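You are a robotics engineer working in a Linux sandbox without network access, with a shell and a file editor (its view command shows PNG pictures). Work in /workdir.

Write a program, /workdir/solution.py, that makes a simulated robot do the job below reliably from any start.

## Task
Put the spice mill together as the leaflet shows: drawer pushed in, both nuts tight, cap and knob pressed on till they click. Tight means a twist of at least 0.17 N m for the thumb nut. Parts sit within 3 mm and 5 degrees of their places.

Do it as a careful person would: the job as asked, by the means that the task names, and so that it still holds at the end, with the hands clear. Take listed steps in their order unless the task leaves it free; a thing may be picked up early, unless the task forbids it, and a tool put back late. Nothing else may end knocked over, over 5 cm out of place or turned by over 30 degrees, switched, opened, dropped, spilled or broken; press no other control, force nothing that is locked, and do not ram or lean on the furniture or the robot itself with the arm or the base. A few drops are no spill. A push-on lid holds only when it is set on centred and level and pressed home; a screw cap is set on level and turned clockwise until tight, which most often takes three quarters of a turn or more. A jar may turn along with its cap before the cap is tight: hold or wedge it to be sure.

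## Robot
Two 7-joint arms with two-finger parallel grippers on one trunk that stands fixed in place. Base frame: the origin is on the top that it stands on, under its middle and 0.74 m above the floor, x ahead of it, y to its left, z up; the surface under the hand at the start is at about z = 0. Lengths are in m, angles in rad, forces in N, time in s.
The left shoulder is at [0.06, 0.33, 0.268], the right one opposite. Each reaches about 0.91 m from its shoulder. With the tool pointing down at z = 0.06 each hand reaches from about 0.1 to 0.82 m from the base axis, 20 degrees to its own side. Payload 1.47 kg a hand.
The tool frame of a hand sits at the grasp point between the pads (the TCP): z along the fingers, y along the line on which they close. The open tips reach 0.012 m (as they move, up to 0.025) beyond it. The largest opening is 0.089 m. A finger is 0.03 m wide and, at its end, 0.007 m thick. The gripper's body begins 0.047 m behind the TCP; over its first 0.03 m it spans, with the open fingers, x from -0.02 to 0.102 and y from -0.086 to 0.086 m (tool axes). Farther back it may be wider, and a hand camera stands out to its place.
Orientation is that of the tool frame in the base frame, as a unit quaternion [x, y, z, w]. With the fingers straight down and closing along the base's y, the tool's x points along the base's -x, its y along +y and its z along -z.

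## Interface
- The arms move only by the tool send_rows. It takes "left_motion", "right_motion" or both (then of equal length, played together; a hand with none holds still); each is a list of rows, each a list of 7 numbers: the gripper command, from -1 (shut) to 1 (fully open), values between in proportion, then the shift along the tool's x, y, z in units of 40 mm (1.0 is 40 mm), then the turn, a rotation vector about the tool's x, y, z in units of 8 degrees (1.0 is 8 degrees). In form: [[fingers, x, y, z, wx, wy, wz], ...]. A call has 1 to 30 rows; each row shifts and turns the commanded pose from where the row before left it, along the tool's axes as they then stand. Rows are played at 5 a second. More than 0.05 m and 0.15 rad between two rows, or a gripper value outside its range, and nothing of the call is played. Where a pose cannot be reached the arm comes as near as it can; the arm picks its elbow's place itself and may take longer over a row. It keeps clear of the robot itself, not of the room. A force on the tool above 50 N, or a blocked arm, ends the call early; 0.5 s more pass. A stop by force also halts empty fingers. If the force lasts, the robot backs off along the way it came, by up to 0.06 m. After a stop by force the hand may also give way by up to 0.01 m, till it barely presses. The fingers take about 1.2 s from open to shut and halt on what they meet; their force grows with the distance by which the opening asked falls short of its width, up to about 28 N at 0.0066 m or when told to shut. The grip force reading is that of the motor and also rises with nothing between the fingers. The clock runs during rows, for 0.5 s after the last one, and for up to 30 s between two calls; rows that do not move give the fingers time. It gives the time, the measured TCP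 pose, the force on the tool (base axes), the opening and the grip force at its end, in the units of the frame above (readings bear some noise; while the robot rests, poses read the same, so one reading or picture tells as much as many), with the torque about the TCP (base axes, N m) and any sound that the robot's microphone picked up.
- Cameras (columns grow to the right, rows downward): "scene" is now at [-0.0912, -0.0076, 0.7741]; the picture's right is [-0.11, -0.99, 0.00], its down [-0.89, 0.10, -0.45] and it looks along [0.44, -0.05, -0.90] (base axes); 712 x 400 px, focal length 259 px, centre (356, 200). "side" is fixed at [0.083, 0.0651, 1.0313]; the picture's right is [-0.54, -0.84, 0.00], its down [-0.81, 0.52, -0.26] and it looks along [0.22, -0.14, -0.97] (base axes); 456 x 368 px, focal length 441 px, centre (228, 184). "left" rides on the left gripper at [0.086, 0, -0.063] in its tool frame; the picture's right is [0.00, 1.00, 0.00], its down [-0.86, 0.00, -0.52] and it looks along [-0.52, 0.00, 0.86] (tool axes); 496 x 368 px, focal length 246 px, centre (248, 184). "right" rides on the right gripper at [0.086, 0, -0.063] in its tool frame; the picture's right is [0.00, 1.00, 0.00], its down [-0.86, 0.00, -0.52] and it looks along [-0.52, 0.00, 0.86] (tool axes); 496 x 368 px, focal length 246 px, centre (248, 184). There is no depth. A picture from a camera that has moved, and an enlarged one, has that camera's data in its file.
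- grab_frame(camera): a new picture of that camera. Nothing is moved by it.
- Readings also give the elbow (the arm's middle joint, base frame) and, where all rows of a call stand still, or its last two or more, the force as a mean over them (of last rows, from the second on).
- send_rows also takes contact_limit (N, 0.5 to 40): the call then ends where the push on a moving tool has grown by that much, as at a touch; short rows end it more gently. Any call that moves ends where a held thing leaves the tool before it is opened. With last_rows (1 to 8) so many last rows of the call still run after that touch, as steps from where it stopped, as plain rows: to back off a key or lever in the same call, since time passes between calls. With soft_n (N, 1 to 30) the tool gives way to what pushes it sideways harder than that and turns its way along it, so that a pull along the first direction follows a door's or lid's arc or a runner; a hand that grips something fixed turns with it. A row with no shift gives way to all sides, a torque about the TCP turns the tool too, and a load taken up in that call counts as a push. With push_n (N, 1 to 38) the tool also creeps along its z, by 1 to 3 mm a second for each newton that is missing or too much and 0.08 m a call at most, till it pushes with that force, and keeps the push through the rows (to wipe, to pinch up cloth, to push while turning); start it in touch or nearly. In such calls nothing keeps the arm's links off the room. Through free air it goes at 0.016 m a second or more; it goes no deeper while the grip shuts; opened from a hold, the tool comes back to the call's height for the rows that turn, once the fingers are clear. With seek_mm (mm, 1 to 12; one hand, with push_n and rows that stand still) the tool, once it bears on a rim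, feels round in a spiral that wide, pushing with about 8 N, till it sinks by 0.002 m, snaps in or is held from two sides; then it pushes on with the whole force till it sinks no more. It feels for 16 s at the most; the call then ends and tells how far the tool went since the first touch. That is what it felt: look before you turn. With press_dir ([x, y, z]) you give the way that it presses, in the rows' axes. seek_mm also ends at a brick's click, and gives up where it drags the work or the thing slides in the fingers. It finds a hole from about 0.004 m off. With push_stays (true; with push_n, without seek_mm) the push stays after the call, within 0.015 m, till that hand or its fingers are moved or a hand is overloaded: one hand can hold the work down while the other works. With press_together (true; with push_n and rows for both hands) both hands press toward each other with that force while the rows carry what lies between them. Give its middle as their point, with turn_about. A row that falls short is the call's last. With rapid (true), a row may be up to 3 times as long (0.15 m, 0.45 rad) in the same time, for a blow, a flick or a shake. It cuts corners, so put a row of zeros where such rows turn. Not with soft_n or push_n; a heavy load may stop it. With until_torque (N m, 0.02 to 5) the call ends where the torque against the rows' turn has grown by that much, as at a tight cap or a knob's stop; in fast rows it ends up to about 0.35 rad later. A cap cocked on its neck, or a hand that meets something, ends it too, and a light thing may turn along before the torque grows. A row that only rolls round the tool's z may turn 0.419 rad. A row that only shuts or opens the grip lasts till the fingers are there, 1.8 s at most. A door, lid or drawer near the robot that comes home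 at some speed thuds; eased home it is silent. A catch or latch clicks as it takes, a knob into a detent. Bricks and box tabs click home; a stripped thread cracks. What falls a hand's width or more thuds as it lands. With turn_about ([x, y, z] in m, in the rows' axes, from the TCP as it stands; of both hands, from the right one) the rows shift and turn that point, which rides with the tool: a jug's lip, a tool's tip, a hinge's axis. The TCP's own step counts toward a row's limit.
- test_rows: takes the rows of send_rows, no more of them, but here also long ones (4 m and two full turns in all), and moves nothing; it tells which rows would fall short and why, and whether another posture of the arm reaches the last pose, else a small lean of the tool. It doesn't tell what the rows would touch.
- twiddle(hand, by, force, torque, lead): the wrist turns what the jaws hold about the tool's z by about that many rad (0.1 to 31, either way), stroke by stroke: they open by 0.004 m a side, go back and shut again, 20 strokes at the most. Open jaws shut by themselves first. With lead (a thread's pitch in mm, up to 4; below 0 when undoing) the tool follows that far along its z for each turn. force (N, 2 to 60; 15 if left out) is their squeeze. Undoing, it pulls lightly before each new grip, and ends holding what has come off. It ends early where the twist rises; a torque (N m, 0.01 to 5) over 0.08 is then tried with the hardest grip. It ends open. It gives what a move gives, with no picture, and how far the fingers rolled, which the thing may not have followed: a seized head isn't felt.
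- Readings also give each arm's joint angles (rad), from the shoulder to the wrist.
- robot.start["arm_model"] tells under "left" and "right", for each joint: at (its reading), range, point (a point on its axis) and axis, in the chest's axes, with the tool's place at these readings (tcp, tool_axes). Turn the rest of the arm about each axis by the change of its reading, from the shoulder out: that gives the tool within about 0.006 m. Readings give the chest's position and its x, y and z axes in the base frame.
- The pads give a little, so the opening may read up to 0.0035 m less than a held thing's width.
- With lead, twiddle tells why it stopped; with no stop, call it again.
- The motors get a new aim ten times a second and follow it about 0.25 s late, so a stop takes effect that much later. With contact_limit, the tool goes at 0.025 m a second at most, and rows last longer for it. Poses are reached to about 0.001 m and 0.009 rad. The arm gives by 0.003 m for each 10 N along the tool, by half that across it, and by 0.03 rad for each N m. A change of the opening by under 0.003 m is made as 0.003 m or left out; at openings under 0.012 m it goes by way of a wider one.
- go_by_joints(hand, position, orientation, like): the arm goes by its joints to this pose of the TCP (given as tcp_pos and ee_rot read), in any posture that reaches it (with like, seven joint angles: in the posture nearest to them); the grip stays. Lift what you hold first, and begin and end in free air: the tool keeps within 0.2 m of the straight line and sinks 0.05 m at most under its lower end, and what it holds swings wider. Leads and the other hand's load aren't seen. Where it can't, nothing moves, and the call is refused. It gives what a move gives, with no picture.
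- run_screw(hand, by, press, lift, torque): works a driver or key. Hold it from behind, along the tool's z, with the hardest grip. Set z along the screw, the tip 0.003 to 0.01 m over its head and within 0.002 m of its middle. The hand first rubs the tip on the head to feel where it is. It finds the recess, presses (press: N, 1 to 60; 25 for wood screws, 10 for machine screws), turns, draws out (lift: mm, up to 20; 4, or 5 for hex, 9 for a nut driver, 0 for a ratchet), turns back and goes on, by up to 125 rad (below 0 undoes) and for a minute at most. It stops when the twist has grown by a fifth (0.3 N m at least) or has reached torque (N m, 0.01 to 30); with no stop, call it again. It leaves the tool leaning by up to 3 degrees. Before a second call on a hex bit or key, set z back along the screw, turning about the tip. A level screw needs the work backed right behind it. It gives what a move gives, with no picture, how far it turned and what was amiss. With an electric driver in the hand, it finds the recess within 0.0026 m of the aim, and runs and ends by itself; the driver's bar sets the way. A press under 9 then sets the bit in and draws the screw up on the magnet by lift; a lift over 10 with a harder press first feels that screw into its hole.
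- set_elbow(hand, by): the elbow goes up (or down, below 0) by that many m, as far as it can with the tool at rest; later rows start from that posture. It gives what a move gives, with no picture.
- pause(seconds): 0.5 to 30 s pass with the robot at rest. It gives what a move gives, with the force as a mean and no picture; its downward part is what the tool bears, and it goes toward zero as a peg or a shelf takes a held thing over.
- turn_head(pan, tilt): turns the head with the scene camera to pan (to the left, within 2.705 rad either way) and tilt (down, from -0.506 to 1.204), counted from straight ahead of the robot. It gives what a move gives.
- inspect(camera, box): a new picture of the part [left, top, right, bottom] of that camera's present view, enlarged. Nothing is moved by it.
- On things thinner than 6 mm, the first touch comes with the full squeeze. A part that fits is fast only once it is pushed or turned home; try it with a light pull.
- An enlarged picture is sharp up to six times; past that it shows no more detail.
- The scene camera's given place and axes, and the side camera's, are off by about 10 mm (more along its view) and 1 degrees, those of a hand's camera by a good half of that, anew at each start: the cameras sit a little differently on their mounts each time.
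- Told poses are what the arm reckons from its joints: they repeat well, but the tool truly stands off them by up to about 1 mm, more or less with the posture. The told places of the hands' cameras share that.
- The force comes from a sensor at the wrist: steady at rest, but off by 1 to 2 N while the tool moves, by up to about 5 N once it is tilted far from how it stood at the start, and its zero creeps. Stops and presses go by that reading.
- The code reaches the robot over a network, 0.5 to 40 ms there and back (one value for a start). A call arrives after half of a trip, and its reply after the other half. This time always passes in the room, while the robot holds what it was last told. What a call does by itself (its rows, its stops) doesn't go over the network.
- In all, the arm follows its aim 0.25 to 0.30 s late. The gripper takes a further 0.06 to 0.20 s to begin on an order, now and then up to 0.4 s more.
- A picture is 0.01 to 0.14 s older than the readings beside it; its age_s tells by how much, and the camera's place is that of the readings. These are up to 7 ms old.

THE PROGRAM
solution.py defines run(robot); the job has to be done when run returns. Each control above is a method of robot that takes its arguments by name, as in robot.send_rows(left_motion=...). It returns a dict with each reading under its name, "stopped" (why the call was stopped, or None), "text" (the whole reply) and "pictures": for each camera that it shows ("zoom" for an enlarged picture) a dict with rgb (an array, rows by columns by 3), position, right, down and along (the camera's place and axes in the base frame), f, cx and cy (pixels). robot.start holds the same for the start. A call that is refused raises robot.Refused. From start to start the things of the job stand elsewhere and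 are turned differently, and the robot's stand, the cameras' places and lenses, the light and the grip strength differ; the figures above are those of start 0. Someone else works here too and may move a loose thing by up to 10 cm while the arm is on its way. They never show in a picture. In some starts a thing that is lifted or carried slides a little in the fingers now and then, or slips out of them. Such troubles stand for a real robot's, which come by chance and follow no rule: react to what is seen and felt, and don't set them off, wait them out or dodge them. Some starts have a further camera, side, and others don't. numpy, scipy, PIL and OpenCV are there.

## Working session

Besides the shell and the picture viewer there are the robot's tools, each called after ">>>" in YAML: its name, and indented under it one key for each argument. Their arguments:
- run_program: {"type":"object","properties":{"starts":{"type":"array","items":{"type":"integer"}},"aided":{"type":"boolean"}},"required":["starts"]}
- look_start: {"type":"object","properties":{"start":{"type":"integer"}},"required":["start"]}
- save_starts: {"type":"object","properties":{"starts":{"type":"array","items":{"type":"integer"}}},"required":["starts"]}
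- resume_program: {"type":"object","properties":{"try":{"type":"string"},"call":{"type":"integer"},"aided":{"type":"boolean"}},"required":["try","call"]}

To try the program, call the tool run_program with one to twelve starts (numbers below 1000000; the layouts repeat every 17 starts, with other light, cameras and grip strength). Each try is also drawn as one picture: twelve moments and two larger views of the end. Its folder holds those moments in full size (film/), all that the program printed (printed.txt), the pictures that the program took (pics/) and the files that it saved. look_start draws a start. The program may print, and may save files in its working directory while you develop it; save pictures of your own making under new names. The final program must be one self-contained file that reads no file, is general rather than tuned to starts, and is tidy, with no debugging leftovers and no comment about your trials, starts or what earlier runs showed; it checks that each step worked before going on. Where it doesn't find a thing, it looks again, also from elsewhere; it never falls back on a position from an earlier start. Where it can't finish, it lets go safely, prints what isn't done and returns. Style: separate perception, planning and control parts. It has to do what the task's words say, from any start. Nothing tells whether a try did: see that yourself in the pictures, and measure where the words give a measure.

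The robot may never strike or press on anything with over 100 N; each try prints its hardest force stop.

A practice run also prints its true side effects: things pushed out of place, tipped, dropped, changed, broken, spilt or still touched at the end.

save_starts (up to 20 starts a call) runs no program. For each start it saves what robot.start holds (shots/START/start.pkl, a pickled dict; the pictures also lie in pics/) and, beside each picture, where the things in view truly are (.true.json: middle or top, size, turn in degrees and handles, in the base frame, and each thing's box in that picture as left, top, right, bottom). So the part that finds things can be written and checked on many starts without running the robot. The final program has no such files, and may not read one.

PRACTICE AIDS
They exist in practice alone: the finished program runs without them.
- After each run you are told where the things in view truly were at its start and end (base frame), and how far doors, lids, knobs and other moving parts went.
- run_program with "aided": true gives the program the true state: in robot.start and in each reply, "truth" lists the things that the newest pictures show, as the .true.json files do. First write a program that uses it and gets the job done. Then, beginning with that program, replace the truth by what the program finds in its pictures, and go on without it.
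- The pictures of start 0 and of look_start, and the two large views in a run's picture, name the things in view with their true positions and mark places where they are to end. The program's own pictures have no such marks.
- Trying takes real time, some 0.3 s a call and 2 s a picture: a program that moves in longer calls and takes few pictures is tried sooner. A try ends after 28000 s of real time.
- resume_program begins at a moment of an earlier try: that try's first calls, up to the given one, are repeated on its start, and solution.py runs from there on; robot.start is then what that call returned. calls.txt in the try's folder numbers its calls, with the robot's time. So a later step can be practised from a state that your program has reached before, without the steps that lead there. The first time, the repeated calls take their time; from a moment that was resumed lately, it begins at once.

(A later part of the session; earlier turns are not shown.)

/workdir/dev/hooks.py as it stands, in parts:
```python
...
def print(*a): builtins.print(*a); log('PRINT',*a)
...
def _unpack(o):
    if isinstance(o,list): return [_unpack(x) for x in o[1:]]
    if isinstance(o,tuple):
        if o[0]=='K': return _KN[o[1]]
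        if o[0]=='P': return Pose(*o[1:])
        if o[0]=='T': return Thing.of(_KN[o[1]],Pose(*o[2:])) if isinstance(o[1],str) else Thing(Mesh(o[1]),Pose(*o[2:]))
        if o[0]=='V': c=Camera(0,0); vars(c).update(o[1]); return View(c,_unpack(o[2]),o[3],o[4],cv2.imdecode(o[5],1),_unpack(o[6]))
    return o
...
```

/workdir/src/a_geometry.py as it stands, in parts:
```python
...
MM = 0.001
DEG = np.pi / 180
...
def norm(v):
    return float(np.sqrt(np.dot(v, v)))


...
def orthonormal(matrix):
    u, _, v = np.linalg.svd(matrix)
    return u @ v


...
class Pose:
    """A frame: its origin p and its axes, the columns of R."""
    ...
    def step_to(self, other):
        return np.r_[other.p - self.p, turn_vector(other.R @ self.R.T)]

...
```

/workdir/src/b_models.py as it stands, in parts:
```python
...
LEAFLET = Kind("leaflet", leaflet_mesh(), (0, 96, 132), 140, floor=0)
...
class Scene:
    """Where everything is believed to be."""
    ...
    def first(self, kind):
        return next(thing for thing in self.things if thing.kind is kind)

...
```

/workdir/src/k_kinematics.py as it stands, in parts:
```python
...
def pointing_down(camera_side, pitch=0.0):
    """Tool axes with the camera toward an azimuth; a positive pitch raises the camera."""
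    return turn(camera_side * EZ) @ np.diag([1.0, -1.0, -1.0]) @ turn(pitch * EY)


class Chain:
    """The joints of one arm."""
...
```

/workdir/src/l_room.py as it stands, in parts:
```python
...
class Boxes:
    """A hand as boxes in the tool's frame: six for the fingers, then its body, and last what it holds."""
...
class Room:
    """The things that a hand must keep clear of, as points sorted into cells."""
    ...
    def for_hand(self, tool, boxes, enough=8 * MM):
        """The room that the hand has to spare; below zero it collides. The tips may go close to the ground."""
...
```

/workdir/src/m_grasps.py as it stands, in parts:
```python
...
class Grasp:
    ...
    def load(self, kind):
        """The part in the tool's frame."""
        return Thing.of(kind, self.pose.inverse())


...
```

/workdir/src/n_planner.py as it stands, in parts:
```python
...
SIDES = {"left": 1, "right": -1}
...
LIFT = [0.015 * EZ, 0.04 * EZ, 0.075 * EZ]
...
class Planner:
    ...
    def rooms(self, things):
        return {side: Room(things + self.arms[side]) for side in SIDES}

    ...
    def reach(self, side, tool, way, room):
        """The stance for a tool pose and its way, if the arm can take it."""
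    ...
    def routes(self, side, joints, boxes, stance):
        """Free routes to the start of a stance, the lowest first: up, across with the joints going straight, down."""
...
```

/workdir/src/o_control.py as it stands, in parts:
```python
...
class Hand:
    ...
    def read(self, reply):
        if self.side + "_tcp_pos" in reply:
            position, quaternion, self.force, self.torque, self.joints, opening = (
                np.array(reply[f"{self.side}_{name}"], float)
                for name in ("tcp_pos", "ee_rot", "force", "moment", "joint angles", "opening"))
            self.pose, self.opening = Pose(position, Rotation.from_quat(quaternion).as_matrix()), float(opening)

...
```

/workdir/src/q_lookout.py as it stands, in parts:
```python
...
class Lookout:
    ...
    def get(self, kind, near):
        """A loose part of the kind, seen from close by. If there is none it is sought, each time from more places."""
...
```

```bash
cd /workdir && cat src/c_views.py src/d_finding.py
```

```text
# ======================================================================================
# Perception: pictures, and fitting shapes to their edges
# ======================================================================================
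class Camera:
    """What is known of one camera: how it sits off its told place, and its colour cast."""

    def __init__(self, shift, lean):
        self.doubt = np.repeat([shift, lean], 3)
        self.correction, self.expected, self.covariance = np.zeros(6), np.zeros(6), np.diag(self.doubt ** 2)
        self.cast = np.ones(3, np.float32)


class View:
    """A picture with its camera, and the parts of the robot that may stand in it."""

    def __init__(self, camera, told, focal, centre, rgb, body):
        self.camera, self.told, self.focal, self.centre = camera, told, focal, centre
        self.rgb, self.body = rgb, body

    @classmethod
    def of(cls, camera, tiles, body):
        """One view from rows of enlarged pictures that adjoin."""
        rgb, first = np.vstack([np.hstack([tile["rgb"] for tile in row]) for row in tiles]), tiles[0][0]
        told = Pose(first["position"], orthonormal(np.array([first[k] for k in ("right", "down", "along")]).T))
        return cls(camera, told, float(first["f"]), np.array([first["cx"], first["cy"]]) - 0.5, rgb, body)

    @property
    def pose(self):
        return self.told * Pose().stepped(self.camera.correction)

    def project(self, points):
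        seen = self.pose.local(points)
        return seen[..., :2] / np.maximum(seen[..., 2:], 1e-3) * self.focal + self.centre

    def contains(self, pixels, border=0):
        size = np.array(self.rgb.shape[1::-1])
        return ((pixels >= border) & (pixels <= size - 1 - border)).all(-1)

    def pixel_at(self, point):
        return max(self.pose.local(point)[2], 0.02) / self.focal

    def around(self, points, margin, pixel):
        """The part of this view that shows the points, with pixels no finer than asked; or None."""
        corners = self.project((np.reshape(points, (-1, 1, 3)) + CUBE * margin * 0.7).reshape(-1, 3))
        size = np.array(self.rgb.shape[1::-1])
        low, high = (np.clip(c, 0, size).astype(int) for c in (corners.min(0), corners.max(0)))
        scale = min(1.0, self.pixel_at(np.reshape(points, (-1, 3)).mean(0)) / pixel)
        if (high - low).min() * scale < 12:
            return None
        rgb = self.rgb[low[1]:high[1], low[0]:high[0]].astype(np.float32)
        rgb = cv2.resize(rgb, None, fx=scale, fy=scale, interpolation=cv2.INTER_AREA)
        return View(self.camera, self.told, self.focal * scale, (self.centre - low + 0.5) * scale - 0.5, rgb, self.body)

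    def tones(self):
        """The picture in a scale that makes edges alike in light and shade."""
        return cv2.GaussianBlur(np.sqrt(self.rgb.astype(np.float32) / 255), (0, 0), 0.8)

    def edges(self):
        """The strength of the edge at each pixel, and the direction across it."""
        gx, gy = (cv2.Sobel(self.tones, -1, *order, scale=1 / 8) for order in ((1, 0), (0, 1)))
        xx, xy, yy = dots(gx, gx), dots(gx, gy), dots(gy, gy)
        return np.clip((np.sqrt(xx + yy) - 0.006) / 0.02, 0, 1), np.arctan2(2 * xy, xx - yy) / 2

    def near_edge(self):
        return cv2.dilate((self.edges()[0] > 0.5).astype(np.uint8), np.ones((5, 5)))

    def read(self, layer, points):
        """What a layer of the picture's size holds at the points, and which of them are in the picture."""
        pixels = np.rint(self.project(points)).astype(int)
        inside = self.contains(pixels)
        return layer[pixels[:, 1] * inside, pixels[:, 0] * inside].astype(np.float32), inside

    def meets(self, points, things):
        return met_behind(self.pose.p, points, [*things, *self.body])

    def shows(self, points, things):
        return self.contains(self.project(points), 3) & (self.meets(points, things)[0] > -1.5 * MM)

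    def nearest_edges(self, points, tangents, reach):
        """Offsets in pixels to the edges next to the points, their strength, and pixels per metre of shift."""
        pixels, pose = self.project(points), self.pose
        along = self.project(points + 0.01 * tangents) - pixels
        along /= np.linalg.norm(along, axis=1, keepdims=True) + 1e-12
        across = along[:, ::-1] * [-1, 1]
        steps = np.arange(-reach - 2, reach + 3)
        line = pixels[:, None] + across[:, None] * steps[:, None]
        profile = sum(cv2.remap(self.tones, (line + along[:, None] * aside).astype(np.float32), None,
                                cv2.INTER_LINEAR, borderMode=cv2.BORDER_REPLICATE) for aside in (-1.5, 0, 1.5)) / 3
        slope = np.linalg.norm(profile[:, 2:] - profile[:, :-2], axis=2) / 2
        peaks = (slope[:, 1:-1] >= slope[:, :-2]) & (slope[:, 1:-1] > slope[:, 2:])
        merit = peaks * np.minimum(slope[:, 1:-1], 0.04) * np.exp(-0.5 * (steps[2:-2] / (0.6 * reach)) ** 2)
        best, rows = merit.argmax(1), np.arange(len(points))
        a, b, c = (slope[rows, best + k] for k in range(3))
        offsets = steps[2:-2][best] + np.clip(0.5 * (a - c) / np.minimum(a - 2 * b + c, -1e-9), -0.5, 0.5)
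        strength = np.clip((b - 0.005) / 0.015, 0, 1) * (merit.max(1) > 0)
        seen = pose.local(points)
        rates = np.c_[across, -dots(across, seen[:, :2]) / seen[:, 2]] * self.focal / seen[:, 2:]
        return offsets, strength, rates @ pose.R.T


def edge_evidence(view, thing, others, reach):
    """The thing's edges that a view shows: places, lengths, and what nearest_edges tells of them."""
    points, tangents, lengths = thing.mesh.outline(thing.pose.local(view.pose.p), thing.mesh.samples)
    points, tangents = thing.pose(points), tangents @ thing.pose.R.T
    shown = view.shows(points, others)
    if not shown.any():
        return None
    return points[shown], lengths[shown], *view.nearest_edges(points[shown], tangents[shown], reach)


def edge_equations(view, thing, others, reach, shake):
    """Normal equations for the step of the thing's pose that brings its edges onto those in the view."""
    evidence = edge_evidence(view, thing, others, reach)
    if evidence is None:
        return np.zeros((6, 6)), np.zeros(6)
    points, lengths, offsets, strength, rates = evidence
    spread = max(0.35 * reach, 0.2 * MM / view.pixel_at(thing.middle))
    weights = strength * lengths / (6 * MM) / (1 + (offsets / spread) ** 2) ** 2 / spread ** 2
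    jacobian = np.c_[rates, cross(points - thing.pose.p, rates)]
    H, b = jacobian.T @ (jacobian * weights[:, None]), jacobian.T @ (weights * offsets)
    softened = np.linalg.inv(np.eye(6) + H @ (shake if np.ndim(shake) else np.diag(np.repeat([shake, 2 * shake], 3) ** 2)))
    return softened @ H, softened @ b


def stages(doubt):
    """Pixel sizes and reaches that close in on edges which are off by up to the doubt."""
    pixels = [p * MM for p in (4, 2, 1, 0.5) if p * MM < doubt / 2]
    return [(pixel, (5, 4, 3)) for pixel in pixels] + [(0.25 * MM, (4, 3, 3, 2))]


def adjust(sightings, others, doubt, cameras=()):
    """Move things, and the given cameras on their mounts, till the edges agree with the views.

    A sighting is a thing, its views, the doubts of its pose (six numbers or a covariance) and how far
    the cameras may shake against it. Returns the covariance of the first thing's pose.
    """
    expected = [thing.pose for thing, *_ in sightings]
    doubts = [sighting[2] for sighting in sightings] + [camera.covariance for camera in cameras]
    prior = block_diag(*(np.linalg.inv(d if np.ndim(d) == 2 else np.diag(np.square(d))) for d in doubts))
    slots = np.eye(len(prior)).reshape(-1, 6, len(prior))
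    for pixel, reaches in stages(doubt):
        crops = [[view.around(thing.corners, 10 * pixel + 2 * MM, pixel) for view in views]
                 for thing, views, *_ in sightings]
        for reach in reaches:
            moved = [pose.step_to(thing.pose) for pose, (thing, *_) in zip(expected, sightings)]
            H, b = prior.copy(), -prior @ np.concatenate(moved + [c.correction - c.expected for c in cameras])
            for k, (thing, _, _, shake) in enumerate(sightings):
                for view in filter(None, crops[k]):
                    h, g = edge_equations(view, thing, [t for t in others if t is not thing], reach, shake)
                    slot = slots[k]
                    if view.camera in cameras:
                        R, arm = view.pose.R, thing.pose.p - view.pose.p
                        carried = np.block([[R, cross(R.T, arm).T], [np.zeros((3, 3)), R]])
                        slot = slot - carried @ slots[len(sightings) + cameras.index(view.camera)]
                    H, b = H + slot.T @ h @ slot, b + slot.T @ g
            steps = np.linalg.solve(H, b).reshape(-1, 6)
            for (thing, *_), step in zip(sightings, steps):
                thing.pose = thing.pose.stepped(step)
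            for camera, step in zip(cameras, steps[len(sightings):]):
                camera.correction = camera.correction + step
    covariances = slots @ np.linalg.inv(H) @ slots.transpose(0, 2, 1)
    for camera, covariance in zip(cameras, covariances[len(sightings):]):
        camera.expected, camera.covariance = camera.correction, covariance
    return covariances[0]


def agreement(thing, views, others, pixel=0.5 * MM):
    """The share of the thing's visible edges that the views bear out, and the length of these edges."""
    found = total = 0.0
    for view in filter(None, (v.around(thing.corners, 6 * MM, pixel) for v in views)):
        evidence = edge_evidence(view, thing, [t for t in others if t is not thing], 3)
        if evidence:
            _, lengths, offsets, strength, _ = evidence
            found += lengths @ (strength * np.exp(-0.5 * (offsets / 1.2) ** 2))
            total += lengths.sum()
    return found / max(total, 1e-9), total
# ======================================================================================
# Perception: finding things by their colours and edges
# ======================================================================================
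# Each material from shade to gleam, and how widely its red and its yellow tint spread.
PALETTE = {
    GREEN: ((0.04, 0.04), [(8, 13, 7), (33, 43, 34), (63, 78, 68), (91, 106, 95), (128, 138, 131), (165, 168, 165)]),
    BRASS: ((0.06, 0.30), [(46, 21, 0), (87, 54, 4), (141, 102, 12), (185, 145, 35), (236, 205, 75), (255, 250, 170)]),
    RED: ((0.25, 0.10), [(51, 6, 2), (95, 12, 6), (155, 45, 38), (185, 72, 64), (215, 110, 100)]),
    BEECH: ((0.05, 0.12), [(50, 19, 3), (85, 43, 12), (130, 77, 35), (162, 105, 64), (188, 130, 88), (215, 155, 115)]),
    STEEL: ((0.04, 0.05), [(26, 21, 14), (51, 44, 35), (77, 71, 63), (105, 101, 98), (140, 137, 136), (230, 230, 230)]),
    WALNUT: ((0.11, 0.14), [(4, 2, 1), (24, 9, 2), (48, 22, 7), (63, 33, 12), (82, 48, 22)]),
    PINE: ((0.04, 0.10), [(43, 22, 3), (70, 45, 14), (94, 68, 31), (120, 90, 49), (160, 128, 85), (204, 173, 128)]),
    BOARD: ((0.02, 0.03), [(45, 35, 21), (80, 66, 47), (112, 96, 75), (145, 126, 101), (205, 181, 149)]),
    PAPER: ((0.03, 0.04), [(125, 123, 113), (190, 188, 178), (255, 255, 250)]),
    ROBOT: ((0.05, 0.06), [(12, 11, 11), (45, 42, 44), (75, 70, 74)]),
    TABLE: ((0.06, 0.08), [(25, 12, 5), (61, 35, 17), (80, 53, 32), (104, 76, 56), (126, 99, 81), (151, 127, 112)]),
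}
BOARD_TINT = np.array([1.152, 1.0, 0.798])
COLOUR_LOW, COLOUR_STEP, COLOUR_BINS = np.array([-0.7, -0.5, 2.3]), np.array([0.025, 0.025, 0.14]), (100, 110, 26)
DIRECTIONS = 8
EYES = np.array([heading(2.399963 * k) * np.sqrt(1 - z * z) + z * EZ
                 for k, z in enumerate(np.linspace(-0.998, 0.998, 400))])
TABLE_X, TABLE_Y = (-0.08, 0.70), (-0.62, 0.62)


def colour_bins(rgb):
    r, g, b = np.moveaxis(np.log(np.maximum(rgb, 0) + 10), -1, 0)
    bins = np.rint((np.stack([r - g, g - b, g], -1) - COLOUR_LOW) / COLOUR_STEP).astype(int)
    return np.ravel_multi_index(np.moveaxis(bins, -1, 0), COLOUR_BINS, mode="clip")


@functools.cache
def colour_table():
    """For each colour and material a vote, from -1 (some other material) to 1 (this one)."""
    likely = []
    for spread, shades in PALETTE.values():
        path = np.vstack([np.linspace(a, b, 20) for a, b in zip(shades, shades[1:])])
        counts = np.bincount(colour_bins(path), minlength=np.prod(COLOUR_BINS)).reshape(COLOUR_BINS) / len(path)
        blur = np.r_[spread, 0.22] / COLOUR_STEP
        likely.append((gaussian_filter(counts, blur) + 0.2 * gaussian_filter(counts, blur + [3, 4, 1])).ravel())
    likely = np.array(likely, np.float32).T
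    common = likely * [1 if m in (TABLE, BOARD) else 0 if m in (PAPER, ROBOT) else 0.25 for m in PALETTE]
    rivals = np.stack([np.delete(common, m, 1).max(1) for m in PALETTE], 1)
    return np.clip(np.log((likely + 1e-6) / (rivals + 1e-6)) / 2, -1, 1).astype(np.float32)


def colour_votes(view, rgb):
    return colour_table()[colour_bins(rgb / view.camera.cast)]


def explains(behind, material):
    """Whether a known thing's material accounts for a vote for the other material."""
    return (behind == material) | (behind == PAPER) | (behind == ROBOT) & np.isin(material, (STEEL, GREEN, PAPER))


def balance_colours(views, board, others):
    """Learn each camera's colour cast from the board."""
    points = board.pose(board.mesh.patches(EZ, 600)[0])
    for camera in {view.camera for view in views}:
        seen = np.vstack([view.read(view.rgb, points[view.shows(points, others)])[0]
                          for view in views if view.camera is camera])
        if len(seen) > 50:
            camera.cast = (np.median((seen + 1) / (seen[:, 1:2] + 1), 0) / BOARD_TINT).astype(np.float32)


class Clues:
    """A piece of a view as layers: edges by their direction, then the votes for each material."""

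    def __init__(self, view, others, slack):
        self.view = view
        strength, angle = view.edges()
        edges = strength[..., None] * np.cos(angle[..., None] - np.arange(DIRECTIONS) * np.pi / DIRECTIONS) ** 6
        if slack:
            edges = cv2.GaussianBlur(cv2.dilate(edges, np.ones((2 * slack + 1,) * 2)), (0, 0), slack)
        votes = colour_votes(view, cv2.GaussianBlur(view.rgb, (0, 0), 0.6))
        height, width = angle.shape
        v, u = np.mgrid[1:height + 2:3, 1:width + 2:3].reshape(2, -1)
        ahead = np.c_[(np.c_[u, v] - view.centre) / view.focal, np.ones(len(u))]
        behind, material = view.meets(view.pose(ahead), others)
        depth = 1 + behind / np.linalg.norm(ahead, axis=1)
        cell = np.arange(height)[:, None] // 3 * len(set(u)) + np.arange(width) // 3
        explained = explains(material[cell, None], np.arange(len(PALETTE)))
        layers = np.dstack([edges - 0.35, np.where(explained, np.minimum(votes, 0), votes)])
        self.layers = np.pad(layers.astype(np.float32), ((1, 1), (1, 1), (0, 0)))
        self.depth = np.pad(depth[cell], 1).astype(np.float32)

    def sketch(self, thing, count):
        return sketch(thing.kind, thing.pose.local(self.view.pose.p), count)[None]

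    def score(self, kind, turns, lumps, rows=None):
        """How well the thing is borne out, for each turn (first index) and each place of its lump."""
        view, centre = self.view, lumps.mean(1)
        if rows is None:
            toward = np.einsum("mi,mij->mj", view.pose.p - centre, turns)
            rows = np.array([template(kind, k) for k in (toward @ EYES.T).argmax(1)])
        points = rows[..., :3] @ turns.transpose(0, 2, 1) + centre[:, None]
        pixels = view.project(points)
        along = view.project(points + rows[..., 3:6] @ turns.transpose(0, 2, 1)) - pixels
        direction = np.rint(np.arctan2(along[..., 0], -along[..., 1]) * DIRECTIONS / np.pi) % DIRECTIONS
        layer = np.where(rows[..., 6] < 0, direction, rows[..., 6] + DIRECTIONS).astype(np.int32)
        shifts = (view.project(lumps) - view.project(centre)[:, None]).astype(np.float32)
        height, width, count = self.layers.shape
        u, v = (np.clip(((pixels[:, None, :, k] + 1.5).astype(np.float32) + shifts[:, :, None, k]).astype(np.int32),
                        0, size - 1) for k, size in enumerate((width, height)))
        cell = v * width + u
        shown = self.depth.take(cell) > (view.pose.local(points)[:, None, :, 2] - 0.3 * kind.radius).astype(np.float32)
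        return (self.layers.take(cell * count + layer[:, None]) * shown @ rows[..., 7:])[..., 0]


def sketch(kind, eye, count):
    """What the eye should see of a thing, as rows of: a point from its lump, a tangent, a material, a weight.

    Edges have the material -1. Just outside the outline, the colour that lies inside it counts against the thing.
    """
    face, materials, areas = kind.mesh.patches(eye, count)
    edge, tangents, lengths = kind.mesh.outline(eye, 2 * count)
    aside = cross(tangents, edge - eye)
    sides = (edge + np.multiply.outer([1, -1], units(aside)) * 0.12 * kind.radius)[:, ::2]
    met = kind.mesh.cast(eye, units(sides - eye).reshape(-1, 3))[1].reshape(2, -1)
    rim = (met < 0).sum(0) == 1
    found = np.vstack([np.c_[face, 0 * face, materials, areas / kind.radius],
                       np.c_[edge, 0.1 * tangents, -np.ones(len(edge)), lengths],
                       *(np.c_[side, 0 * side, met.max(0), np.where(here < 0, -0.6, 0.6) * lengths[::2]][rim]
                         for side, here in zip(sides, met))])[:4 * count]
    rows = np.zeros((4 * count, 8), np.float32)
    rows[:len(found)] = (found - np.r_[kind.lump, np.zeros(5)]) / np.r_[np.ones(7), kind.radius]
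    return rows


@functools.cache
def template(kind, eye):
    """A sparse sketch of a thing as one of the EYES sees it."""
    return sketch(kind, kind.lump + EYES[eye] * (0.3 + 2 * kind.radius), 48)


@functools.cache
def turns_of(kind, widest):
    """The ways in which a thing may lie, tilted by up to the widest angle."""
    step = max(0.3 * kind.radius / np.linalg.norm(kind.mesh.points - kind.lump, axis=1).max(), 6 * DEG)
    spins = [0] if kind.is_round else np.linspace(0, 2 * np.pi, int(2 * np.pi / step), endpoint=False)
    lean = np.pi / 2 / np.ceil(np.pi / 2 / step) if kind.is_round else 18 * DEG
    return np.array([turn(tilt * heading(way)) @ turn(spin * EZ)
                     for tilt in np.arange(0, widest + 0.01, lean)
                     for way in np.linspace(0, 2 * np.pi, int(2 * np.pi * np.sin(tilt) / lean + 1), endpoint=False)
                     for spin in spins], np.float32)


def likely_spots(kind, views, others, count, xs=TABLE_X, ys=TABLE_Y):
    """Places where the views show the colours of the thing's lump, the best first."""
    def smooth(values, width=2):
        return gaussian_filter(values.reshape(cells.shape[:2]), width, mode="constant").ravel()

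    step = kind.radius / 3.5
    cells = np.stack(np.meshgrid(np.arange(*xs, step), np.arange(*ys, step), [0.0], indexing="ij"), -1)[:, :, 0]
    cells[..., 2] = (ground(cells, others) if kind.tips else kind.floor) + kind.lump[2]
    points, total = cells.reshape(-1, 3), 0
    materials = np.unique(kind.mesh.materials[np.linalg.norm(kind.mesh.points[kind.mesh.faces].mean(1) - kind.lump,
                                                             axis=1) < 2 * kind.radius])
    for view in views:
        rgb, inside = view.read(view.rgb, points)
        votes = np.maximum(colour_votes(view, rgb)[:, materials].max(1), -0.3) * inside
        lit = np.flatnonzero(votes > 0)
        behind, material = view.meets(points[lit], others)
        votes[lit[(behind < 0) | explains(material[:, None], materials).any(1)]] = 0
        edged = view.read(view.near_edge, points)[0] if kind.tips else np.ones(len(points))
        total = total + (smooth(votes) - 0.8 * smooth(np.maximum(votes, 0), 7)) * np.minimum(smooth(edged) / 0.3, 1)
    spots = []
    while len(spots) < count and total.max() > 0:
        spots.append(points[total.argmax()])
        total[np.linalg.norm(points[:, :2] - spots[-1][:2], axis=1) < 1.1 * kind.radius] = 0
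    return spots


def clues_about(points, margin, pixel, views, others, slack):
    return [Clues(piece, others, slack) for view in views if (piece := view.around(points, margin, pixel))]


def guesses_at(kind, spot, turns, views, others, count):
    """The poses about a spot that the views bear out best, each with its score; no two alike."""
    reach = np.linalg.norm(kind.mesh.points - kind.lump, axis=1).max()
    clues = clues_about(spot, 1.3 * (reach + 0.6 * kind.radius), kind.radius / 13, views, others, 1)
    shifts = np.array([(x, y, 0) for x in range(-3, 4) for y in range(-3, 4)]) * 0.2 * kind.radius
    feet = kind.mesh.cloud[np.linspace(0, len(kind.mesh.cloud) - 1, 120).astype(int)] - kind.lump
    best = []
    for some in np.array_split(turns, len(turns) // 100 + 1):
        lumps = np.tile(spot * [1, 1, 0] + shifts, (len(some), 1, 1))
        points = lumps[:, :, None] + (feet @ some.transpose(0, 2, 1))[:, None]
        lumps[..., 2] = (ground(points, others) - points[..., 2]).max(2) if kind.tips else kind.floor + kind.lump[2]
        scores = sum((clue.score(kind, some, lumps) for clue in clues), np.zeros(lumps.shape[:2]))
        best += [(score.max(), Pose(lump[score.argmax()] - R @ kind.lump, R))
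                 for score, lump, R in zip(scores, lumps, some)]
    guesses, axes = [], slice(2 if kind.is_round else 0, 3)
    for score, pose in sorted(best, key=lambda guess: -guess[0]):
        if all(dots(pose.R.T[axes], other.R.T[axes]).min() < np.cos(35 * DEG) for _, other in guesses):
            guesses.append((score, pose))
            if len(guesses) == count:
                break
    return guesses


def climb(sightings, pivot, doubt, rounds=7, tries=400):
    """The motion about the pivot, within the doubt, after which things agree best with their clues."""
    sketches = [(thing, clue, clue.sketch(thing, 80)) for thing, clues in sightings for clue in clues]
    random, middle, spread = np.random.default_rng(0), np.zeros(6), np.eye(6)
    for _ in range(rounds):
        draws = random.multivariate_normal(middle, spread, tries)
        shifts, turns = (draws * doubt)[:, :3], Rotation.from_rotvec((draws * doubt)[:, 3:]).as_matrix()
        scores = -0.02 * dots(draws, draws)
        for thing, clue, rows in sketches:
            lumps = pivot + shifts + turns @ (thing.pose(thing.kind.lump) - pivot)
            scores += clue.score(thing.kind, turns @ thing.pose.R, lumps[:, None], rows)[:, 0]
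        best = draws[np.argsort(-scores)[:tries // 16]]
        middle, spread = best.mean(0), 1.5 * np.cov(best.T)
    return Pose(pivot).stepped(middle * doubt) * Pose(-pivot)


def aim_camera(view, landmarks, others):
    """Correct a camera roughly, so that its view shows the landmarks where they are."""
    corners = np.vstack([thing.corners for thing in landmarks])
    radius = min(thing.kind.radius for thing in landmarks)
    for pixel, share in ((radius / 10, 1.0), (radius / 25, 0.5)):
        clues = clues_about(corners, 12 * pixel, pixel, [view], others, 1)
        motion = climb([(thing, clues) for thing in landmarks], view.pose.p, view.camera.doubt * share, tries=800)
        view.camera.correction = Pose().step_to(view.told.inverse() * motion.inverse() * view.pose)


def level_doubt(shift, angle):
    """Doubts of a pose that stays level on its ground."""
    return np.array([shift, shift, 1e-5, 1e-5, 1e-5, angle])


def merit(thing, views, others):
    """The score of a fitted thing, less what it floats over or sinks into the ground."""
    kind, points = thing.kind, thing.cloud
    clues = clues_about(thing.corners, 0.3 * kind.radius, kind.radius / 30, views, others, 0)
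    score = sum(clue.score(kind, thing.pose.R[None], thing.pose(kind.lump)[None, None], clue.sketch(thing, 500))[0, 0]
                for clue in clues)
    gap = abs(np.percentile(points[:, 2] - ground(points, others), 1)) if kind.tips else 0
    return score - max(gap / MM - 2, 0) * 0.3 * len(clues)


def clashes(thing, others):
    """Whether the thing's lump lies where some other thing is."""
    lump = thing.pose(thing.kind.lump)
    return any(np.linalg.norm(other.mesh.cloud - other.pose.local(lump), axis=1).min() < 0.25 * thing.kind.radius
               for other in others if other.kind and other.kind.tips)


def settle(thing, views, others):
    """Set a fitted thing exactly level on the ground where the views bear that out as well."""
    kind, up = thing.kind, np.sign(thing.pose.R[2, 2]) * EZ
    if abs(thing.pose.R[2, 2]) > np.cos(15 * DEG):
        flat = Thing.of(kind, thing.pose.turned(turn_vector(turn_between(thing.pose.R[:, 2], up)), thing.middle))
        flat.pose = flat.pose.raised((ground(flat.cloud, others) - flat.cloud[:, 2]).max())
        adjust([(flat, views, level_doubt(2 * MM, 0.05), 0.5 * MM)], others, 2 * MM)
        is_near = np.linalg.norm(flat.corners - thing.corners, axis=1).max() < 2 * MM
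        if agreement(flat, views, others)[0] > agreement(thing, views, others)[0] - (0.2 if is_near else 0.03):
            thing.pose = flat.pose
    if kind.is_round:
        thing.pose = thing.pose * level((0, 0, 0), azimuth(thing.pose.R[2]))


def find(kind, spots, turns, views, others, count=6):
    """Fitted things of a kind at the spots, with their merit, the best first."""
    guesses = [guess for spot in spots for guess in guesses_at(kind, spot, turns, views, others, 4)]
    found = []
    for _, pose in sorted(guesses, key=lambda guess: -guess[0])[:count]:
        thing = Thing.of(kind, pose)
        doubt = np.repeat([0.3 * kind.radius, 0.2], 3) if kind.tips else level_doubt(0.4 * kind.radius, 0.1)
        if not kind.tips:
            clues = clues_about(thing.corners, kind.radius, kind.radius / 20, views, others, 1)
            thing.pose = climb([(thing, clues)], thing.middle, doubt) * pose
        adjust([(thing, views, doubt, 0.5 * MM)], others, 0.25 * kind.radius)
        if not clashes(thing, others):
            found.append((merit(thing, views, others), thing))
    return sorted(found, key=lambda entry: -entry[0])
```

```bash
cd /workdir && cat dev/L; for s in 1 13; do echo == $s; grep -n "STOP\|PRINT\|NOROUTE\|leaflet" runs/039_start$s/log.txt | cut -c1-260 | head -30; done; ls runs/039_start1 | head -20; grep -i "leaflet" runs/039_start1/*.txt | head
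```

```text
#!/bin/bash
# L run [from-pattern] : compact log
f=$(ls -d /workdir/runs/$1 2>/dev/null || ls -d /workdir/runs/$1*)/log.txt
awk -v p="${2:-.}" '$0~p{s=1} s' $f | grep -v '   find ' | sed -E 's/ +/ /g; s/\[ /[/g; s/ 0\.[0-9]s$//; s/ \]/]/g' | cut -c1-${3:-200}
== 1
18:[99 112]    leaflet [511.3   7.4  -0. ] E[ 0.8  1.2 -0.5] dyaw 0.5
25:[114 161]   NOROUTE left [1.06, 1.01, 0.54, 0.78, -0.32, 1.6, 0.64] -> [1.28, 0.57, 0.0, 1.55, -0.0, 1.02, -0.18] l t0 az-84 o21 [ 236.4 -255.5   51.1]
45:[208 328]   NOROUTE left [-0.08, 0.03, 0.32, 2.42, -0.07, 0.57, -2.86] -> [-0.38, 0.05, -0.0, 2.31, 0.03, 0.95, 0.12] l t10 az30 o50 [428.5 475.1  36.1]
48:[235 370]   STOP stopped in row 15 (right hand): the force on the tool passed its limit at 50 N (the readings are from after the stop); the commanded pose is now the m
49:[235 370] PRINT Trying to put the spindle in: stopped in row 15 (right hand): the force on the tool passed its limit at 50 N (the readings are from after the stop); the commanded pose is now the measured one.
115:[498 781]   STOP stopped in row 4 (right hand): the torque grew by the amount asked; the commanded pose is now the measured one
151:[602 951]   STOP stopped in row 11 (right hand): the torque grew by the amount asked; the commanded pose is now the measured one
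243:[880 1339] PRINT The spice mill is put together.
== 13
16:[80 91]    leaflet [515.3  15.1   0. ] E[ 0.8  0.1 -0.5] dyaw 0.2
29:[146 214]   STOP stopped in row 4 (left hand): the held thing left the tool; the commanded pose is now the measured one
30:[146 214] PRINT Trying to put the drawer in: the drawer slipped out of the fingers.
53:[273 379] PRINT Trying to put the spindle in: the hand met something on its way.
58:[329 440] PRINT Trying to put the spindle in: the hand met something on its way.
64:[387 506]   STOP stopped in row 2 (right hand): the held thing left the tool; the commanded pose is now the measured one
65:[387 506] PRINT Trying to put the spindle in: the spindle slipped out of the fingers.
66:[392 516] PRINT Not done: put the spindle in; put the burr ring in; put the hopper on; start the first nut; tighten the first nut; start the second nut; tighten the second nut; put the setting wheel on; put the crank on; put the cap on; press the cap till i
calls.txt
d0114_part.pkl
d0114_route.pkl
d0135_load.pkl
d0137_mill.pkl
d0157_mill.pkl
d0180_mill.pkl
d0197_part.pkl
d0208_route.pkl
d0229_part.pkl
d0279_part.pkl
d0300_load.pkl
d0318_mill.pkl
d0328_part.pkl
d0344_load.pkl
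d0346_mill.pkl
d0366_mill.pkl
d0376_part.pkl
d0393_load.pkl
d0395_mill.pkl
runs/039_start1/log.txt:[99 112]    leaflet [511.3   7.4  -0. ] E[ 0.8  1.2 -0.5] dyaw 0.5
```

```bash
cd /workdir && sed -n 38,56p runs/039_start1/log.txt | cut -c1-420; grep -n "^ *23[0-8]\b" runs/039_start1/calls.txt | cut -c1-400; ls runs/039_start1 | grep -v "^[dv][0-9]"; ls runs/039_start1/film; cat shots/1/pics/*scene*.true.json | python3 -c "
import json,sys
d=json.load(sys.stdin)
for t in (d if isinstance(d,list) else d.get('things',d)): print(t)" | cut -c1-300
```

```text
[180 271] STEP put the spindle in cpu 64
[197 298]   examine spindle 0.72 at [542.9 226.5  10.3] E[-0.1  0.5 -0.7] tilt 97.2/98 yaw 95.0 merit 36 1.9s
[197 298]   mounting spindle None 5.3s
[197 298]   shifting spindle None 4.2s
[197 298]   shifting spindle w34 take(l t8 az179 o50 [493.6 227.   35.5]) leave(l t10 az30 o50 [428.5 475.1  36.1]) c5.5 5.3s
[203 319]   confirm spindle 0.78 at [542.7 226.6  10.2] E[-0.3  0.6 -0.8] tilt 97.5/98 yaw 95.0 len 264 moved [-0.2  0.1 -0.1] 0.0s
[206 325]     shut 33.2
[208 328]   NOROUTE left [-0.08, 0.03, 0.32, 2.42, -0.07, 0.57, -2.86] -> [-0.38, 0.05, -0.0, 2.31, 0.03, 0.95, 0.12] l t10 az30 o50 [428.5 475.1  36.1]
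[229 354]   examine spindle 0.73 at [385.7 449.9  10.3] E[ 0.7 -0.1 -0.7] tilt 97.8/98 yaw -55.0 merit 39 1.8s
[229 354]   mounting spindle w10 take(r t38 az30 o26 [365.3 437.9  29.9]) leave(r t60 az-30 o22 [399.5   8.2 138.4]) c3.8 4.3s
[235 370]   STOP stopped in row 15 (right hand): the force on the tool passed its limit at 50 N (the readings are from after the stop); the commanded pose is now the m
[235 370] PRINT Trying to put the spindle in: stopped in row 15 (right hand): the force on the tool passed its limit at 50 N (the readings are from after the stop); the commanded pose is now the measured one.
[279 407]   examine spindle 0.74 at [385.6 449.9  10.5] E[ 0.6 -0.1 -0.5] tilt 97.7/98 yaw -55.0 merit 39 1.9s
[279 407]   mounting spindle w10 take(l t23 az30 o26 [371.  441.3  30.2]) leave(l t75 az-165 o22 [358.9  13.8 131.7]) c4.5 4.1s
[284 421]   DRIFT [0.96, -0.25, -0.95, 2.63, 2.18, -0.48, -1.78] wanted [-0.1, -0.11, -0.04, 2.54, 2.71, -0.37, -2.37] l t23 az30 o26 [371.  441.3  30.2]
[286 422]   confirm spindle 0.62 at [385.7 449.5  10.5] E[ 0.7 -0.5 -0.5] tilt 98.0/98 yaw -55.0 len 306 moved [ 0.1 -0.4 -0. ] 0.0s
[289 429]     shut 10.1 -54.0
[292 431]   TEST 21 left hand would fall short: row 9, 10, 11, 12, 13, 14, 15, 16, 17, 18, 19, 20, 21 (row 9: joint 6, 7 at its end (1 is at the shoulder); short by 0.032 m and 0.192 rad; another posture of the arm reaches the last pose)
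[300 445]   load spindle 0.74 at [379.6  19.2 191.5] E[ 0.6  0.2 -0.5] yaw 70.0 moved [1.2 0.1 0.3] [-0.1  0.  -0.1] 0.2s
230:230 360.4 s test_rows
231:231 363.4 s send_rows
232:232 364.2 s go_by_joints
233:233 365.9 s send_rows
234:234 366.1 s test_rows
235:235 369.5 s send_rows
236:236 369.6 s test_rows
237:237 373.5 s send_rows
238:238 374.6 s set_elbow
calls.txt
film
film.png
log.txt
pics
printed.txt
solution.py
state0000.pkl
state0099.pkl
state0143.pkl
state0180.pkl
state0318.pkl
state0366.pkl
state0413.pkl
state0457.pkl
state0523.pkl
state0565.pkl
state0628.pkl
state0675.pkl
state0774.pkl
state0809.pkl
state0853.pkl
00_0s.png
01_35s.png
02_68s.png
03_142s.png
04_215s.png
05_315s.png
06_443s.png
07_611s.png
08_839s.png
09_981s.png
10_1151s.png
11_1339s.png
{'name': 'spice mill case', 'centre': [0.38, 0.02, 0.058], 'size': [0.18, 0.12, 0.091], 'yaw': -90.0, 'tilt': 0, 'foot_top_z': [0.012, 0.103], 'box': [310, 147, 379, 201]}
{'name': 'mill drawer', 'centre': [0.2, -0.274, 0.033], 'size': [0.094, 0.126, 0.042], 'yaw': -174.0, 'tilt': 0, 'foot_top_z': [0.012, 0.054], 'handles': [[0.194, -0.216, 0.033]], 'box': [438, 213, 495, 255]}
{'name': 'cone spindle', 'centre': [0.543, 0.226, 0.011], 'size': [0.034, 0.034, 0.109], 'yaw': 95.0, 'tilt': 98, 'foot_top_z': [-0.02, 0.041], 'box': [269, 133, 281, 155]}
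{'name': 'burr ring', 'centre': [0.419, 0.324, 0.025], 'size': [0.056, 0.056, 0.025], 'yaw': 87.0, 'tilt': 0, 'foot_top_z': [0.012, 0.037], 'box': [226, 162, 247, 181]}
{'name': 'mill hopper', 'centre': [0.272, 0.297, 0.038], 'size': [0.173, 0.074, 0.052], 'yaw': 96.0, 'tilt': 0, 'foot_top_z': [0.012, 0.064], 'box': [208, 201, 275, 233]}
{'name': 'setting wheel', 'centre': [0.426, 0.162, 0.016], 'size': [0.034, 0.034, 0.008], 'yaw': -143.0, 'tilt': 0, 'foot_top_z': [0.012, 0.02], 'box': [289, 164, 302, 175]}
{'name': 'mill crank', 'centre': [0.35, -0.31, 0.025], 'size': [0.102, 0.022, 0.026], 'yaw': 88.0, 'tilt': 14, 'foot_top_z': [0.0, 0.05], 'box': [445, 178, 481, 190]}
{'name': 'thumb nut', 'centre': [0.282, -0.047, 0.023], 'size': [0.024, 0.024, 0.022], 'yaw': 100.0, 'tilt': 0, 'foot_top_z': [0.012, 0.034], 'box': [367, 204, 376, 214]}
{'name': 'thumb nut', 'centre': [0.222, -0.05, 0.023], 'size': [0.024, 0.024, 0.022], 'yaw': 146.0, 'tilt': 0, 'foot_top_z': [0.012, 0.034], 'box': [369, 225, 379, 235]}
{'name': 'spindle cap', 'centre': [0.446, -0.261, 0.02], 'size': [0.02, 0.02, 0.016], 'yaw': 95.0, 'tilt': 0, 'foot_top_z': [0.012, 0.028], 'box': [436, 152, 444, 161]}
{'name': 'crank knob', 'centre': [0.194, 0.172, 0.032], 'size': [0.03, 0.03, 0.04], 'yaw': 61.0, 'tilt': 0, 'foot_top_z': [0.012, 0.052], 'box': [279, 236, 292, 250]}
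{'name': 'spice mill leaflet', 'centre': [0.607, 0.007, 0.133], 'size': [0.42, 0.193, 0.265], 'yaw': -90.0, 'tilt': 0, 'foot_top_z': [0.0, 0.265], 'box': [262, 34, 421, 150]}
{'name': 'spice mill board', 'centre': [0.33, 0.02, 0.011], 'size': [0.66, 0.28, 0.022], 'yaw': -90.0, 'tilt': 0, 'foot_top_z': [0.0, 0.022], 'box': [218, 152, 470, 252]}
```

```bash
cd /workdir && ls runs/039_start1/pics | sed -n 1,400p | tr '\n' ' ' | cut -c1-1500; echo; cat > /tmp/r1.py <<'E'
exec(open('/workdir/dev/dd.py').read())
st=pickle.load(open('/workdir/runs/039_start1/state0180.pkl','rb'))
start=st['start']
chest = Pose(start["chest position"], orthonormal(np.array(start["chest axes"]).T))
chains={s:Chain(start['arm_model'][s],chest) for s in SIDES}
sc=Scene(); f,sc.mill,sc.loose=_unpack(st['scene']); sc.fixed+=f
pl=Planner(chains,sc)
tool=Pose(np.array([365.3,437.9,29.9])*MM, pointing_down(30*DEG,38*DEG))
for pitch in (38,-38):
  tool=Pose(np.array([365.3,437.9,29.9])*MM, pointing_down(30*DEG,pitch*DEG))
  s=pl.reach('right',tool,LIFT,pl.rooms(sc.fixed)['right'])
  print(pitch,s and s.joints)
  if s:
    for up,across,down in itertools.islice(pl.routes('right',pl.rests['right'].joints,Boxes(.026),s),1):
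        print(up,down)
        curve=[pl.rests['right'].tool]+across
        ways=[a.step_to(b) for a,b in zip(curve,curve[1:])]
        run=np.cumsum([0]+[max(norm(w[:3])/.042,norm(w[3:])/.135) for w in ways])
        for r,t in zip(run,curve): print(f'{r:.1f}',t.p*1000,t.R[:,0],t.R[:,2], Room([sc.first(LEAFLET)]).for_hand(t,Boxes(.026),.1)*1000)
E
python3 /tmp/r1.py
```

```text
000_left.json 000_left.png 000_right.json 000_right.png 000_scene.json 000_scene.png 000_side.json 000_side.png 011_zoom.json 011_zoom.png 012_zoom.json 012_zoom.png 013_zoom.json 013_zoom.png 014_zoom.json 014_zoom.png 015_zoom.json 015_zoom.png 016_zoom.json 016_zoom.png 022_zoom.json 022_zoom.png 023_zoom.json 023_zoom.png 024_zoom.json 024_zoom.png 025_zoom.json 025_zoom.png 036_zoom.json 036_zoom.png 037_zoom.json 037_zoom.png 038_zoom.json 038_zoom.png 039_zoom.json 039_zoom.png 047_zoom.json 047_zoom.png 051_zoom.json 051_zoom.png 063_zoom.json 063_zoom.png 066_zoom.json 066_zoom.png 074_zoom.json 074_zoom.png 078_zoom.json 078_zoom.png 085_zoom.json 085_zoom.png 088_zoom.json 088_zoom.png 094_zoom.json 094_zoom.png 100_zoom.json 100_zoom.png 110_zoom.json 110_zoom.png 116_zoom.json 116_zoom.png 128_zoom.json 128_zoom.png 133_zoom.json 133_zoom.png 145_zoom.json 145_zoom.png 157_zoom.json 157_zoom.png 159_zoom.json 159_zoom.png 172_zoom.json 172_zoom.png 182_zoom.json 182_zoom.png 202_zoom.json 202_zoom.png 208_zoom.json 208_zoom.png 218_zoom.json 218_zoom.png 226_zoom.json 226_zoom.png 233_zoom.json 233_zoom.png 255_zoom.json 255_zoom.png 261_zoom.json 261_zoom.png 274_zoom.json 274_zoom.png 275_zoom.json 275_zoom.png 276_zoom.json 276_zoom.png 277_zoom.json 277_zoom.png 278_zoom.json 278_zoom.png 279_zoom.json 279_zoom.png 285_zoom.json 285_zoom.png 286_zoom.json 286_zoom.png 287_zoom.json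 287_zoom.png 288_zoom.json 288_zoom.png 296_zoom.json 296_zoom.png 297_zoom.js

38 [ 1.3  1.5 -0.1  0.2 -0.4  1.   0.9]
0.08 0.04
0.0 [ 270. -500.  380.] [1. 0. 0.] [ 0.  0. -1.] 100.00000149011612
2.0 [ 282.  -501.9  462.3] [1. 0. 0.] [ 0. -0. -1.] 100.00000149011612
2.3 [ 294.4 -503.3  464.3] [1. 0. 0.] [ 0. -0. -1.] 100.00000149011612
2.6 [ 307.  -504.1  466.1] [1. 0. 0.] [ 0. -0. -1.] 100.00000149011612
2.9 [ 319.9 -504.5  467.6] [1. 0. 0.] [ 0. -0. -1.] 100.00000149011612
3.2 [ 333.1 -504.2  469. ] [1. 0. 0.] [ 0. -0. -1.] 100.00000149011612
3.5 [ 346.5 -503.4  470. ] [1. 0. 0.] [ 0. -0. -1.] 100.00000149011612
3.9 [ 360.1 -502.   470.9] [1. 0. 0.] [ 0. -0. -1.] 100.00000149011612
4.2 [ 373.8 -500.   471.5] [1. 0. 0.] [ 0.  -0.1 -1. ] 100.00000149011612
4.5 [ 387.7 -497.3  471.9] [1. 0. 0.] [ 0.  -0.1 -1. ] 100.00000149011612
4.9 [ 401.8 -494.   472. ] [1. 0. 0.] [ 0.  -0.1 -1. ] 100.00000149011612
5.2 [ 415.8 -490.1  471.9] [1. 0. 0.] [ 0.  -0.1 -1. ] 100.00000149011612
5.6 [ 430.  -485.4  471.6] [1.  0.  0.1] [ 0.1 -0.1 -1. ] 100.00000149011612
5.9 [ 444.1 -480.1  471. ] [1.  0.  0.1] [ 0.1 -0.1 -1. ] 100.00000149011612
6.3 [ 458.3 -474.1  470.1] [1.  0.  0.1] [ 0.1 -0.1 -1. ] 100.00000149011612
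6.7 [ 472.3 -467.4  469.1] [1.  0.  0.1] [ 0.1 -0.1 -1. ] 100.00000149011612
7.0 [ 486.3 -460.   467.8] [1.  0.1 0.1] [ 0.1 -0.1 -1. ] 100.00000149011612
7.4 [ 500.1 -451.9  466.2] [1.  0.1 0.1] [ 0.1 -0.1 -1. ] 100.00000149011612
7.8 [ 513.8 -443.1  464.4] [1.  0.1 0.1] [ 0.1 -0.1 -1. ] 100.00000149011612
8.2 [ 527.3 -433.5  462.4] [1.  0.1 0.1] [ 0.1 -0.1 -1. ] 100.00000149011612
8.6 [ 540.6 -423.3  460.2] [1.  0.1 0.1] [ 0.1 -0.1 -1. ] 100.00000149011612
9.0 [ 553.5 -412.4  457.7] [1.  0.1 0.1] [ 0.1 -0.1 -1. ] 100.00000149011612
9.4 [ 566.2 -400.7  455. ] [1.  0.1 0.1] [ 0.1 -0.1 -1. ] 100.00000149011612
9.9 [ 578.5 -388.4  452.1] [1.  0.1 0.1] [ 0.1 -0.1 -1. ] 100.00000149011612
10.3 [ 590.4 -375.4  448.9] [1.  0.1 0.1] [ 0.2 -0.1 -1. ] 100.00000149011612
10.7 [ 601.9 -361.7  445.5] [1.  0.1 0.2] [ 0.2 -0.1 -1. ] 100.00000149011612
11.2 [ 613.  -347.4  441.9] [1.  0.1 0.2] [ 0.2 -0.1 -1. ] 100.00000149011612
11.6 [ 623.6 -332.5  438.1] [1.  0.1 0.2] [ 0.2 -0.1 -1. ] 100.00000149011612
12.1 [ 633.6 -316.9  434.1] [1.  0.1 0.2] [ 0.2 -0.1 -1. ] 100.00000149011612
12.5 [ 643.1 -300.7  429.8] [1.  0.1 0.2] [ 0.2 -0.2 -1. ] 100.00000149011612
13.0 [ 651.9 -284.   425.4] [1.  0.1 0.2] [ 0.2 -0.2 -1. ] 100.00000149011612
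13.4 [ 660.2 -266.6  420.8] [1.  0.1 0.2] [ 0.2 -0.2 -1. ] 100.00000149011612
13.9 [ 667.8 -248.8  415.9] [1.  0.1 0.2] [ 0.2 -0.2 -1. ] 100.00000149011612
14.4 [ 674.7 -230.5  410.9] [1.  0.1 0.2] [ 0.3 -0.1 -1. ] 100.00000149011612
14.9 [ 680.9 -211.6  405.6] [1.  0.2 0.2] [ 0.3 -0.1 -1. ] 100.00000149011612
15.4 [ 686.4 -192.4  400.2] [1.  0.2 0.3] [ 0.3 -0.1 -0.9] 95.19006311893463
15.9 [ 691.  -172.7  394.6] [0.9 0.2 0.3] [ 0.3 -0.1 -0.9] 88.90407532453537
16.4 [ 694.9 -152.6  388.8] [0.9 0.2 0.3] [ 0.3 -0.1 -0.9] 82.31184631586075
16.9 [ 698.  -132.2  382.8] [0.9 0.2 0.3] [ 0.3 -0.1 -0.9] 76.70430839061737
17.4 [ 700.2 -111.4  376.7] [0.9 0.2 0.3] [ 0.3 -0.1 -0.9] 71.19299471378326
17.9 [701.5 -90.4 370.4] [0.9 0.2 0.3] [ 0.3 -0.1 -0.9] 65.80197811126709
18.5 [702.  -69.2 363.9] [0.9 0.2 0.3] [ 0.4 -0.1 -0.9] 60.07321923971176
19.0 [701.6 -47.7 357.3] [0.9 0.2 0.3] [ 0.4 -0.1 -0.9] 53.96107956767082
19.6 [700.2 -26.1 350.5] [0.9 0.2 0.4] [ 0.4 -0.1 -0.9] 49.16931316256523
20.1 [697.9  -4.4 343.5] [0.9 0.2 0.4] [ 0.4 -0.1 -0.9] 43.29042509198189
20.6 [694.7  17.4 336.5] [0.9 0.2 0.4] [ 0.4 -0.1 -0.9] 39.08045217394829
21.2 [690.5  39.3 329.2] [0.9 0.3 0.4] [ 0.4 -0.1 -0.9] 34.35186296701431
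21.8 [685.4  61.1 321.9] [0.9 0.3 0.4] [ 0.4 -0.1 -0.9] 30.571239069104195
22.3 [679.3  82.9 314.4] [0.9 0.3 0.4] [ 0.4 -0.1 -0.9] 26.603177189826965
22.9 [672.2 104.6 306.8] [0.9 0.3 0.4] [ 0.5 -0.  -0.9] 23.907482624053955
23.5 [664.2 126.1 299. ] [0.9 0.3 0.4] [ 0.5 -0.  -0.9] 20.992815494537354
24.1 [655.1 147.5 291.2] [0.8 0.3 0.4] [ 0.5 -0.  -0.9] 19.561059772968292
24.7 [645.2 168.6 283.2] [0.8 0.3 0.5] [ 0.5 -0.  -0.9] 18.518080934882164
25.2 [634.2 189.4 275.1] [0.8 0.3 0.5] [ 0.5  0.  -0.9] 24.286463856697083
25.8 [622.3 210.  266.9] [0.8 0.3 0.5] [ 0.5  0.  -0.9] 25.427667424082756
26.4 [609.5 230.1 258.7] [0.8 0.3 0.5] [ 0.5  0.  -0.9] 29.080122709274292
27.1 [595.7 249.8 250.3] [0.8 0.3 0.5] [ 0.5  0.1 -0.9] 32.2086364030838
27.7 [581.  269.1 241.8] [0.8 0.3 0.5] [ 0.5  0.1 -0.8] 46.253807842731476
28.3 [565.4 287.8 233.3] [0.8 0.3 0.5] [ 0.5  0.1 -0.8] 60.1557195186615
28.9 [549.  306.  224.7] [0.8 0.3 0.5] [ 0.5  0.1 -0.8] 73.90189915895462
29.5 [531.6 323.6 216. ] [0.8 0.4 0.5] [ 0.5  0.1 -0.8] 85.77271550893784
30.1 [513.5 340.5 207.3] [0.7 0.4 0.6] [ 0.5  0.2 -0.8] 97.15701639652252
30.8 [494.5 356.8 198.5] [0.7 0.4 0.6] [ 0.5  0.2 -0.8] 100.00000149011612
31.4 [474.7 372.3 189.7] [0.7 0.4 0.6] [ 0.5  0.2 -0.8] 100.00000149011612
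32.1 [454.2 387.1 180.8] [0.7 0.4 0.6] [ 0.5  0.2 -0.8] 100.00000149011612
32.7 [433.  401.1 171.9] [0.7 0.4 0.6] [ 0.5  0.2 -0.8] 100.00000149011612
33.3 [411.  414.3 162.9] [0.7 0.4 0.6] [ 0.5  0.3 -0.8] 100.00000149011612
34.0 [388.5 426.5 153.9] [0.7 0.4 0.6] [ 0.5  0.3 -0.8] 100.00000149011612
34.6 [365.3 437.9 144.9] [0.7 0.4 0.6] [ 0.5  0.3 -0.8] 100.00000149011612
-38 None
```

```bash
cd /workdir && sed -i 's/itertools.islice(pl.routes(\(.*\),s),1):/itertools.islice(pl.routes(\1,s),6):/; s/        for r,t in zip(run,curve): print/        for r,t in zip(run,curve):\n          if 13<r<17 and up==0: print/' /tmp/r1.py && python3 /tmp/r1.py; cat runs/039_start1/printed.txt | head; ls runs/ | tail -12
```

```text
38 [ 1.3  1.5 -0.1  0.2 -0.4  1.   0.9]
0.08 0.04
0.14 0.04
0.2 0.04
-38 None
Trying to put the spindle in: stopped in row 15 (right hand): the force on the tool passed its limit at 50 N (the readings are from after the stop); the commanded pose is now the measured one.
The spice mill is put together.
036_start0
037_start0
038_start0
039_start1
039_start10
039_start11
039_start13
039_start15
039_start4
039_start5
039_start8
039_start9
```

```bash
cd /workdir && cp solution.py /tmp/solution_dev.py && cat > solution.py <<'E'
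def run(robot):
    s = robot.start
    for k, v in s.items():
        if k not in ("pictures", "truth", "arm_model", "text"):
            print(k, v)
    for cam in ("scene", "side", "right", "left"):
        try:
            robot.grab_frame(camera=cam)
        except robot.Refused as r:
            print(r)
E
```

```text
(no output)
```

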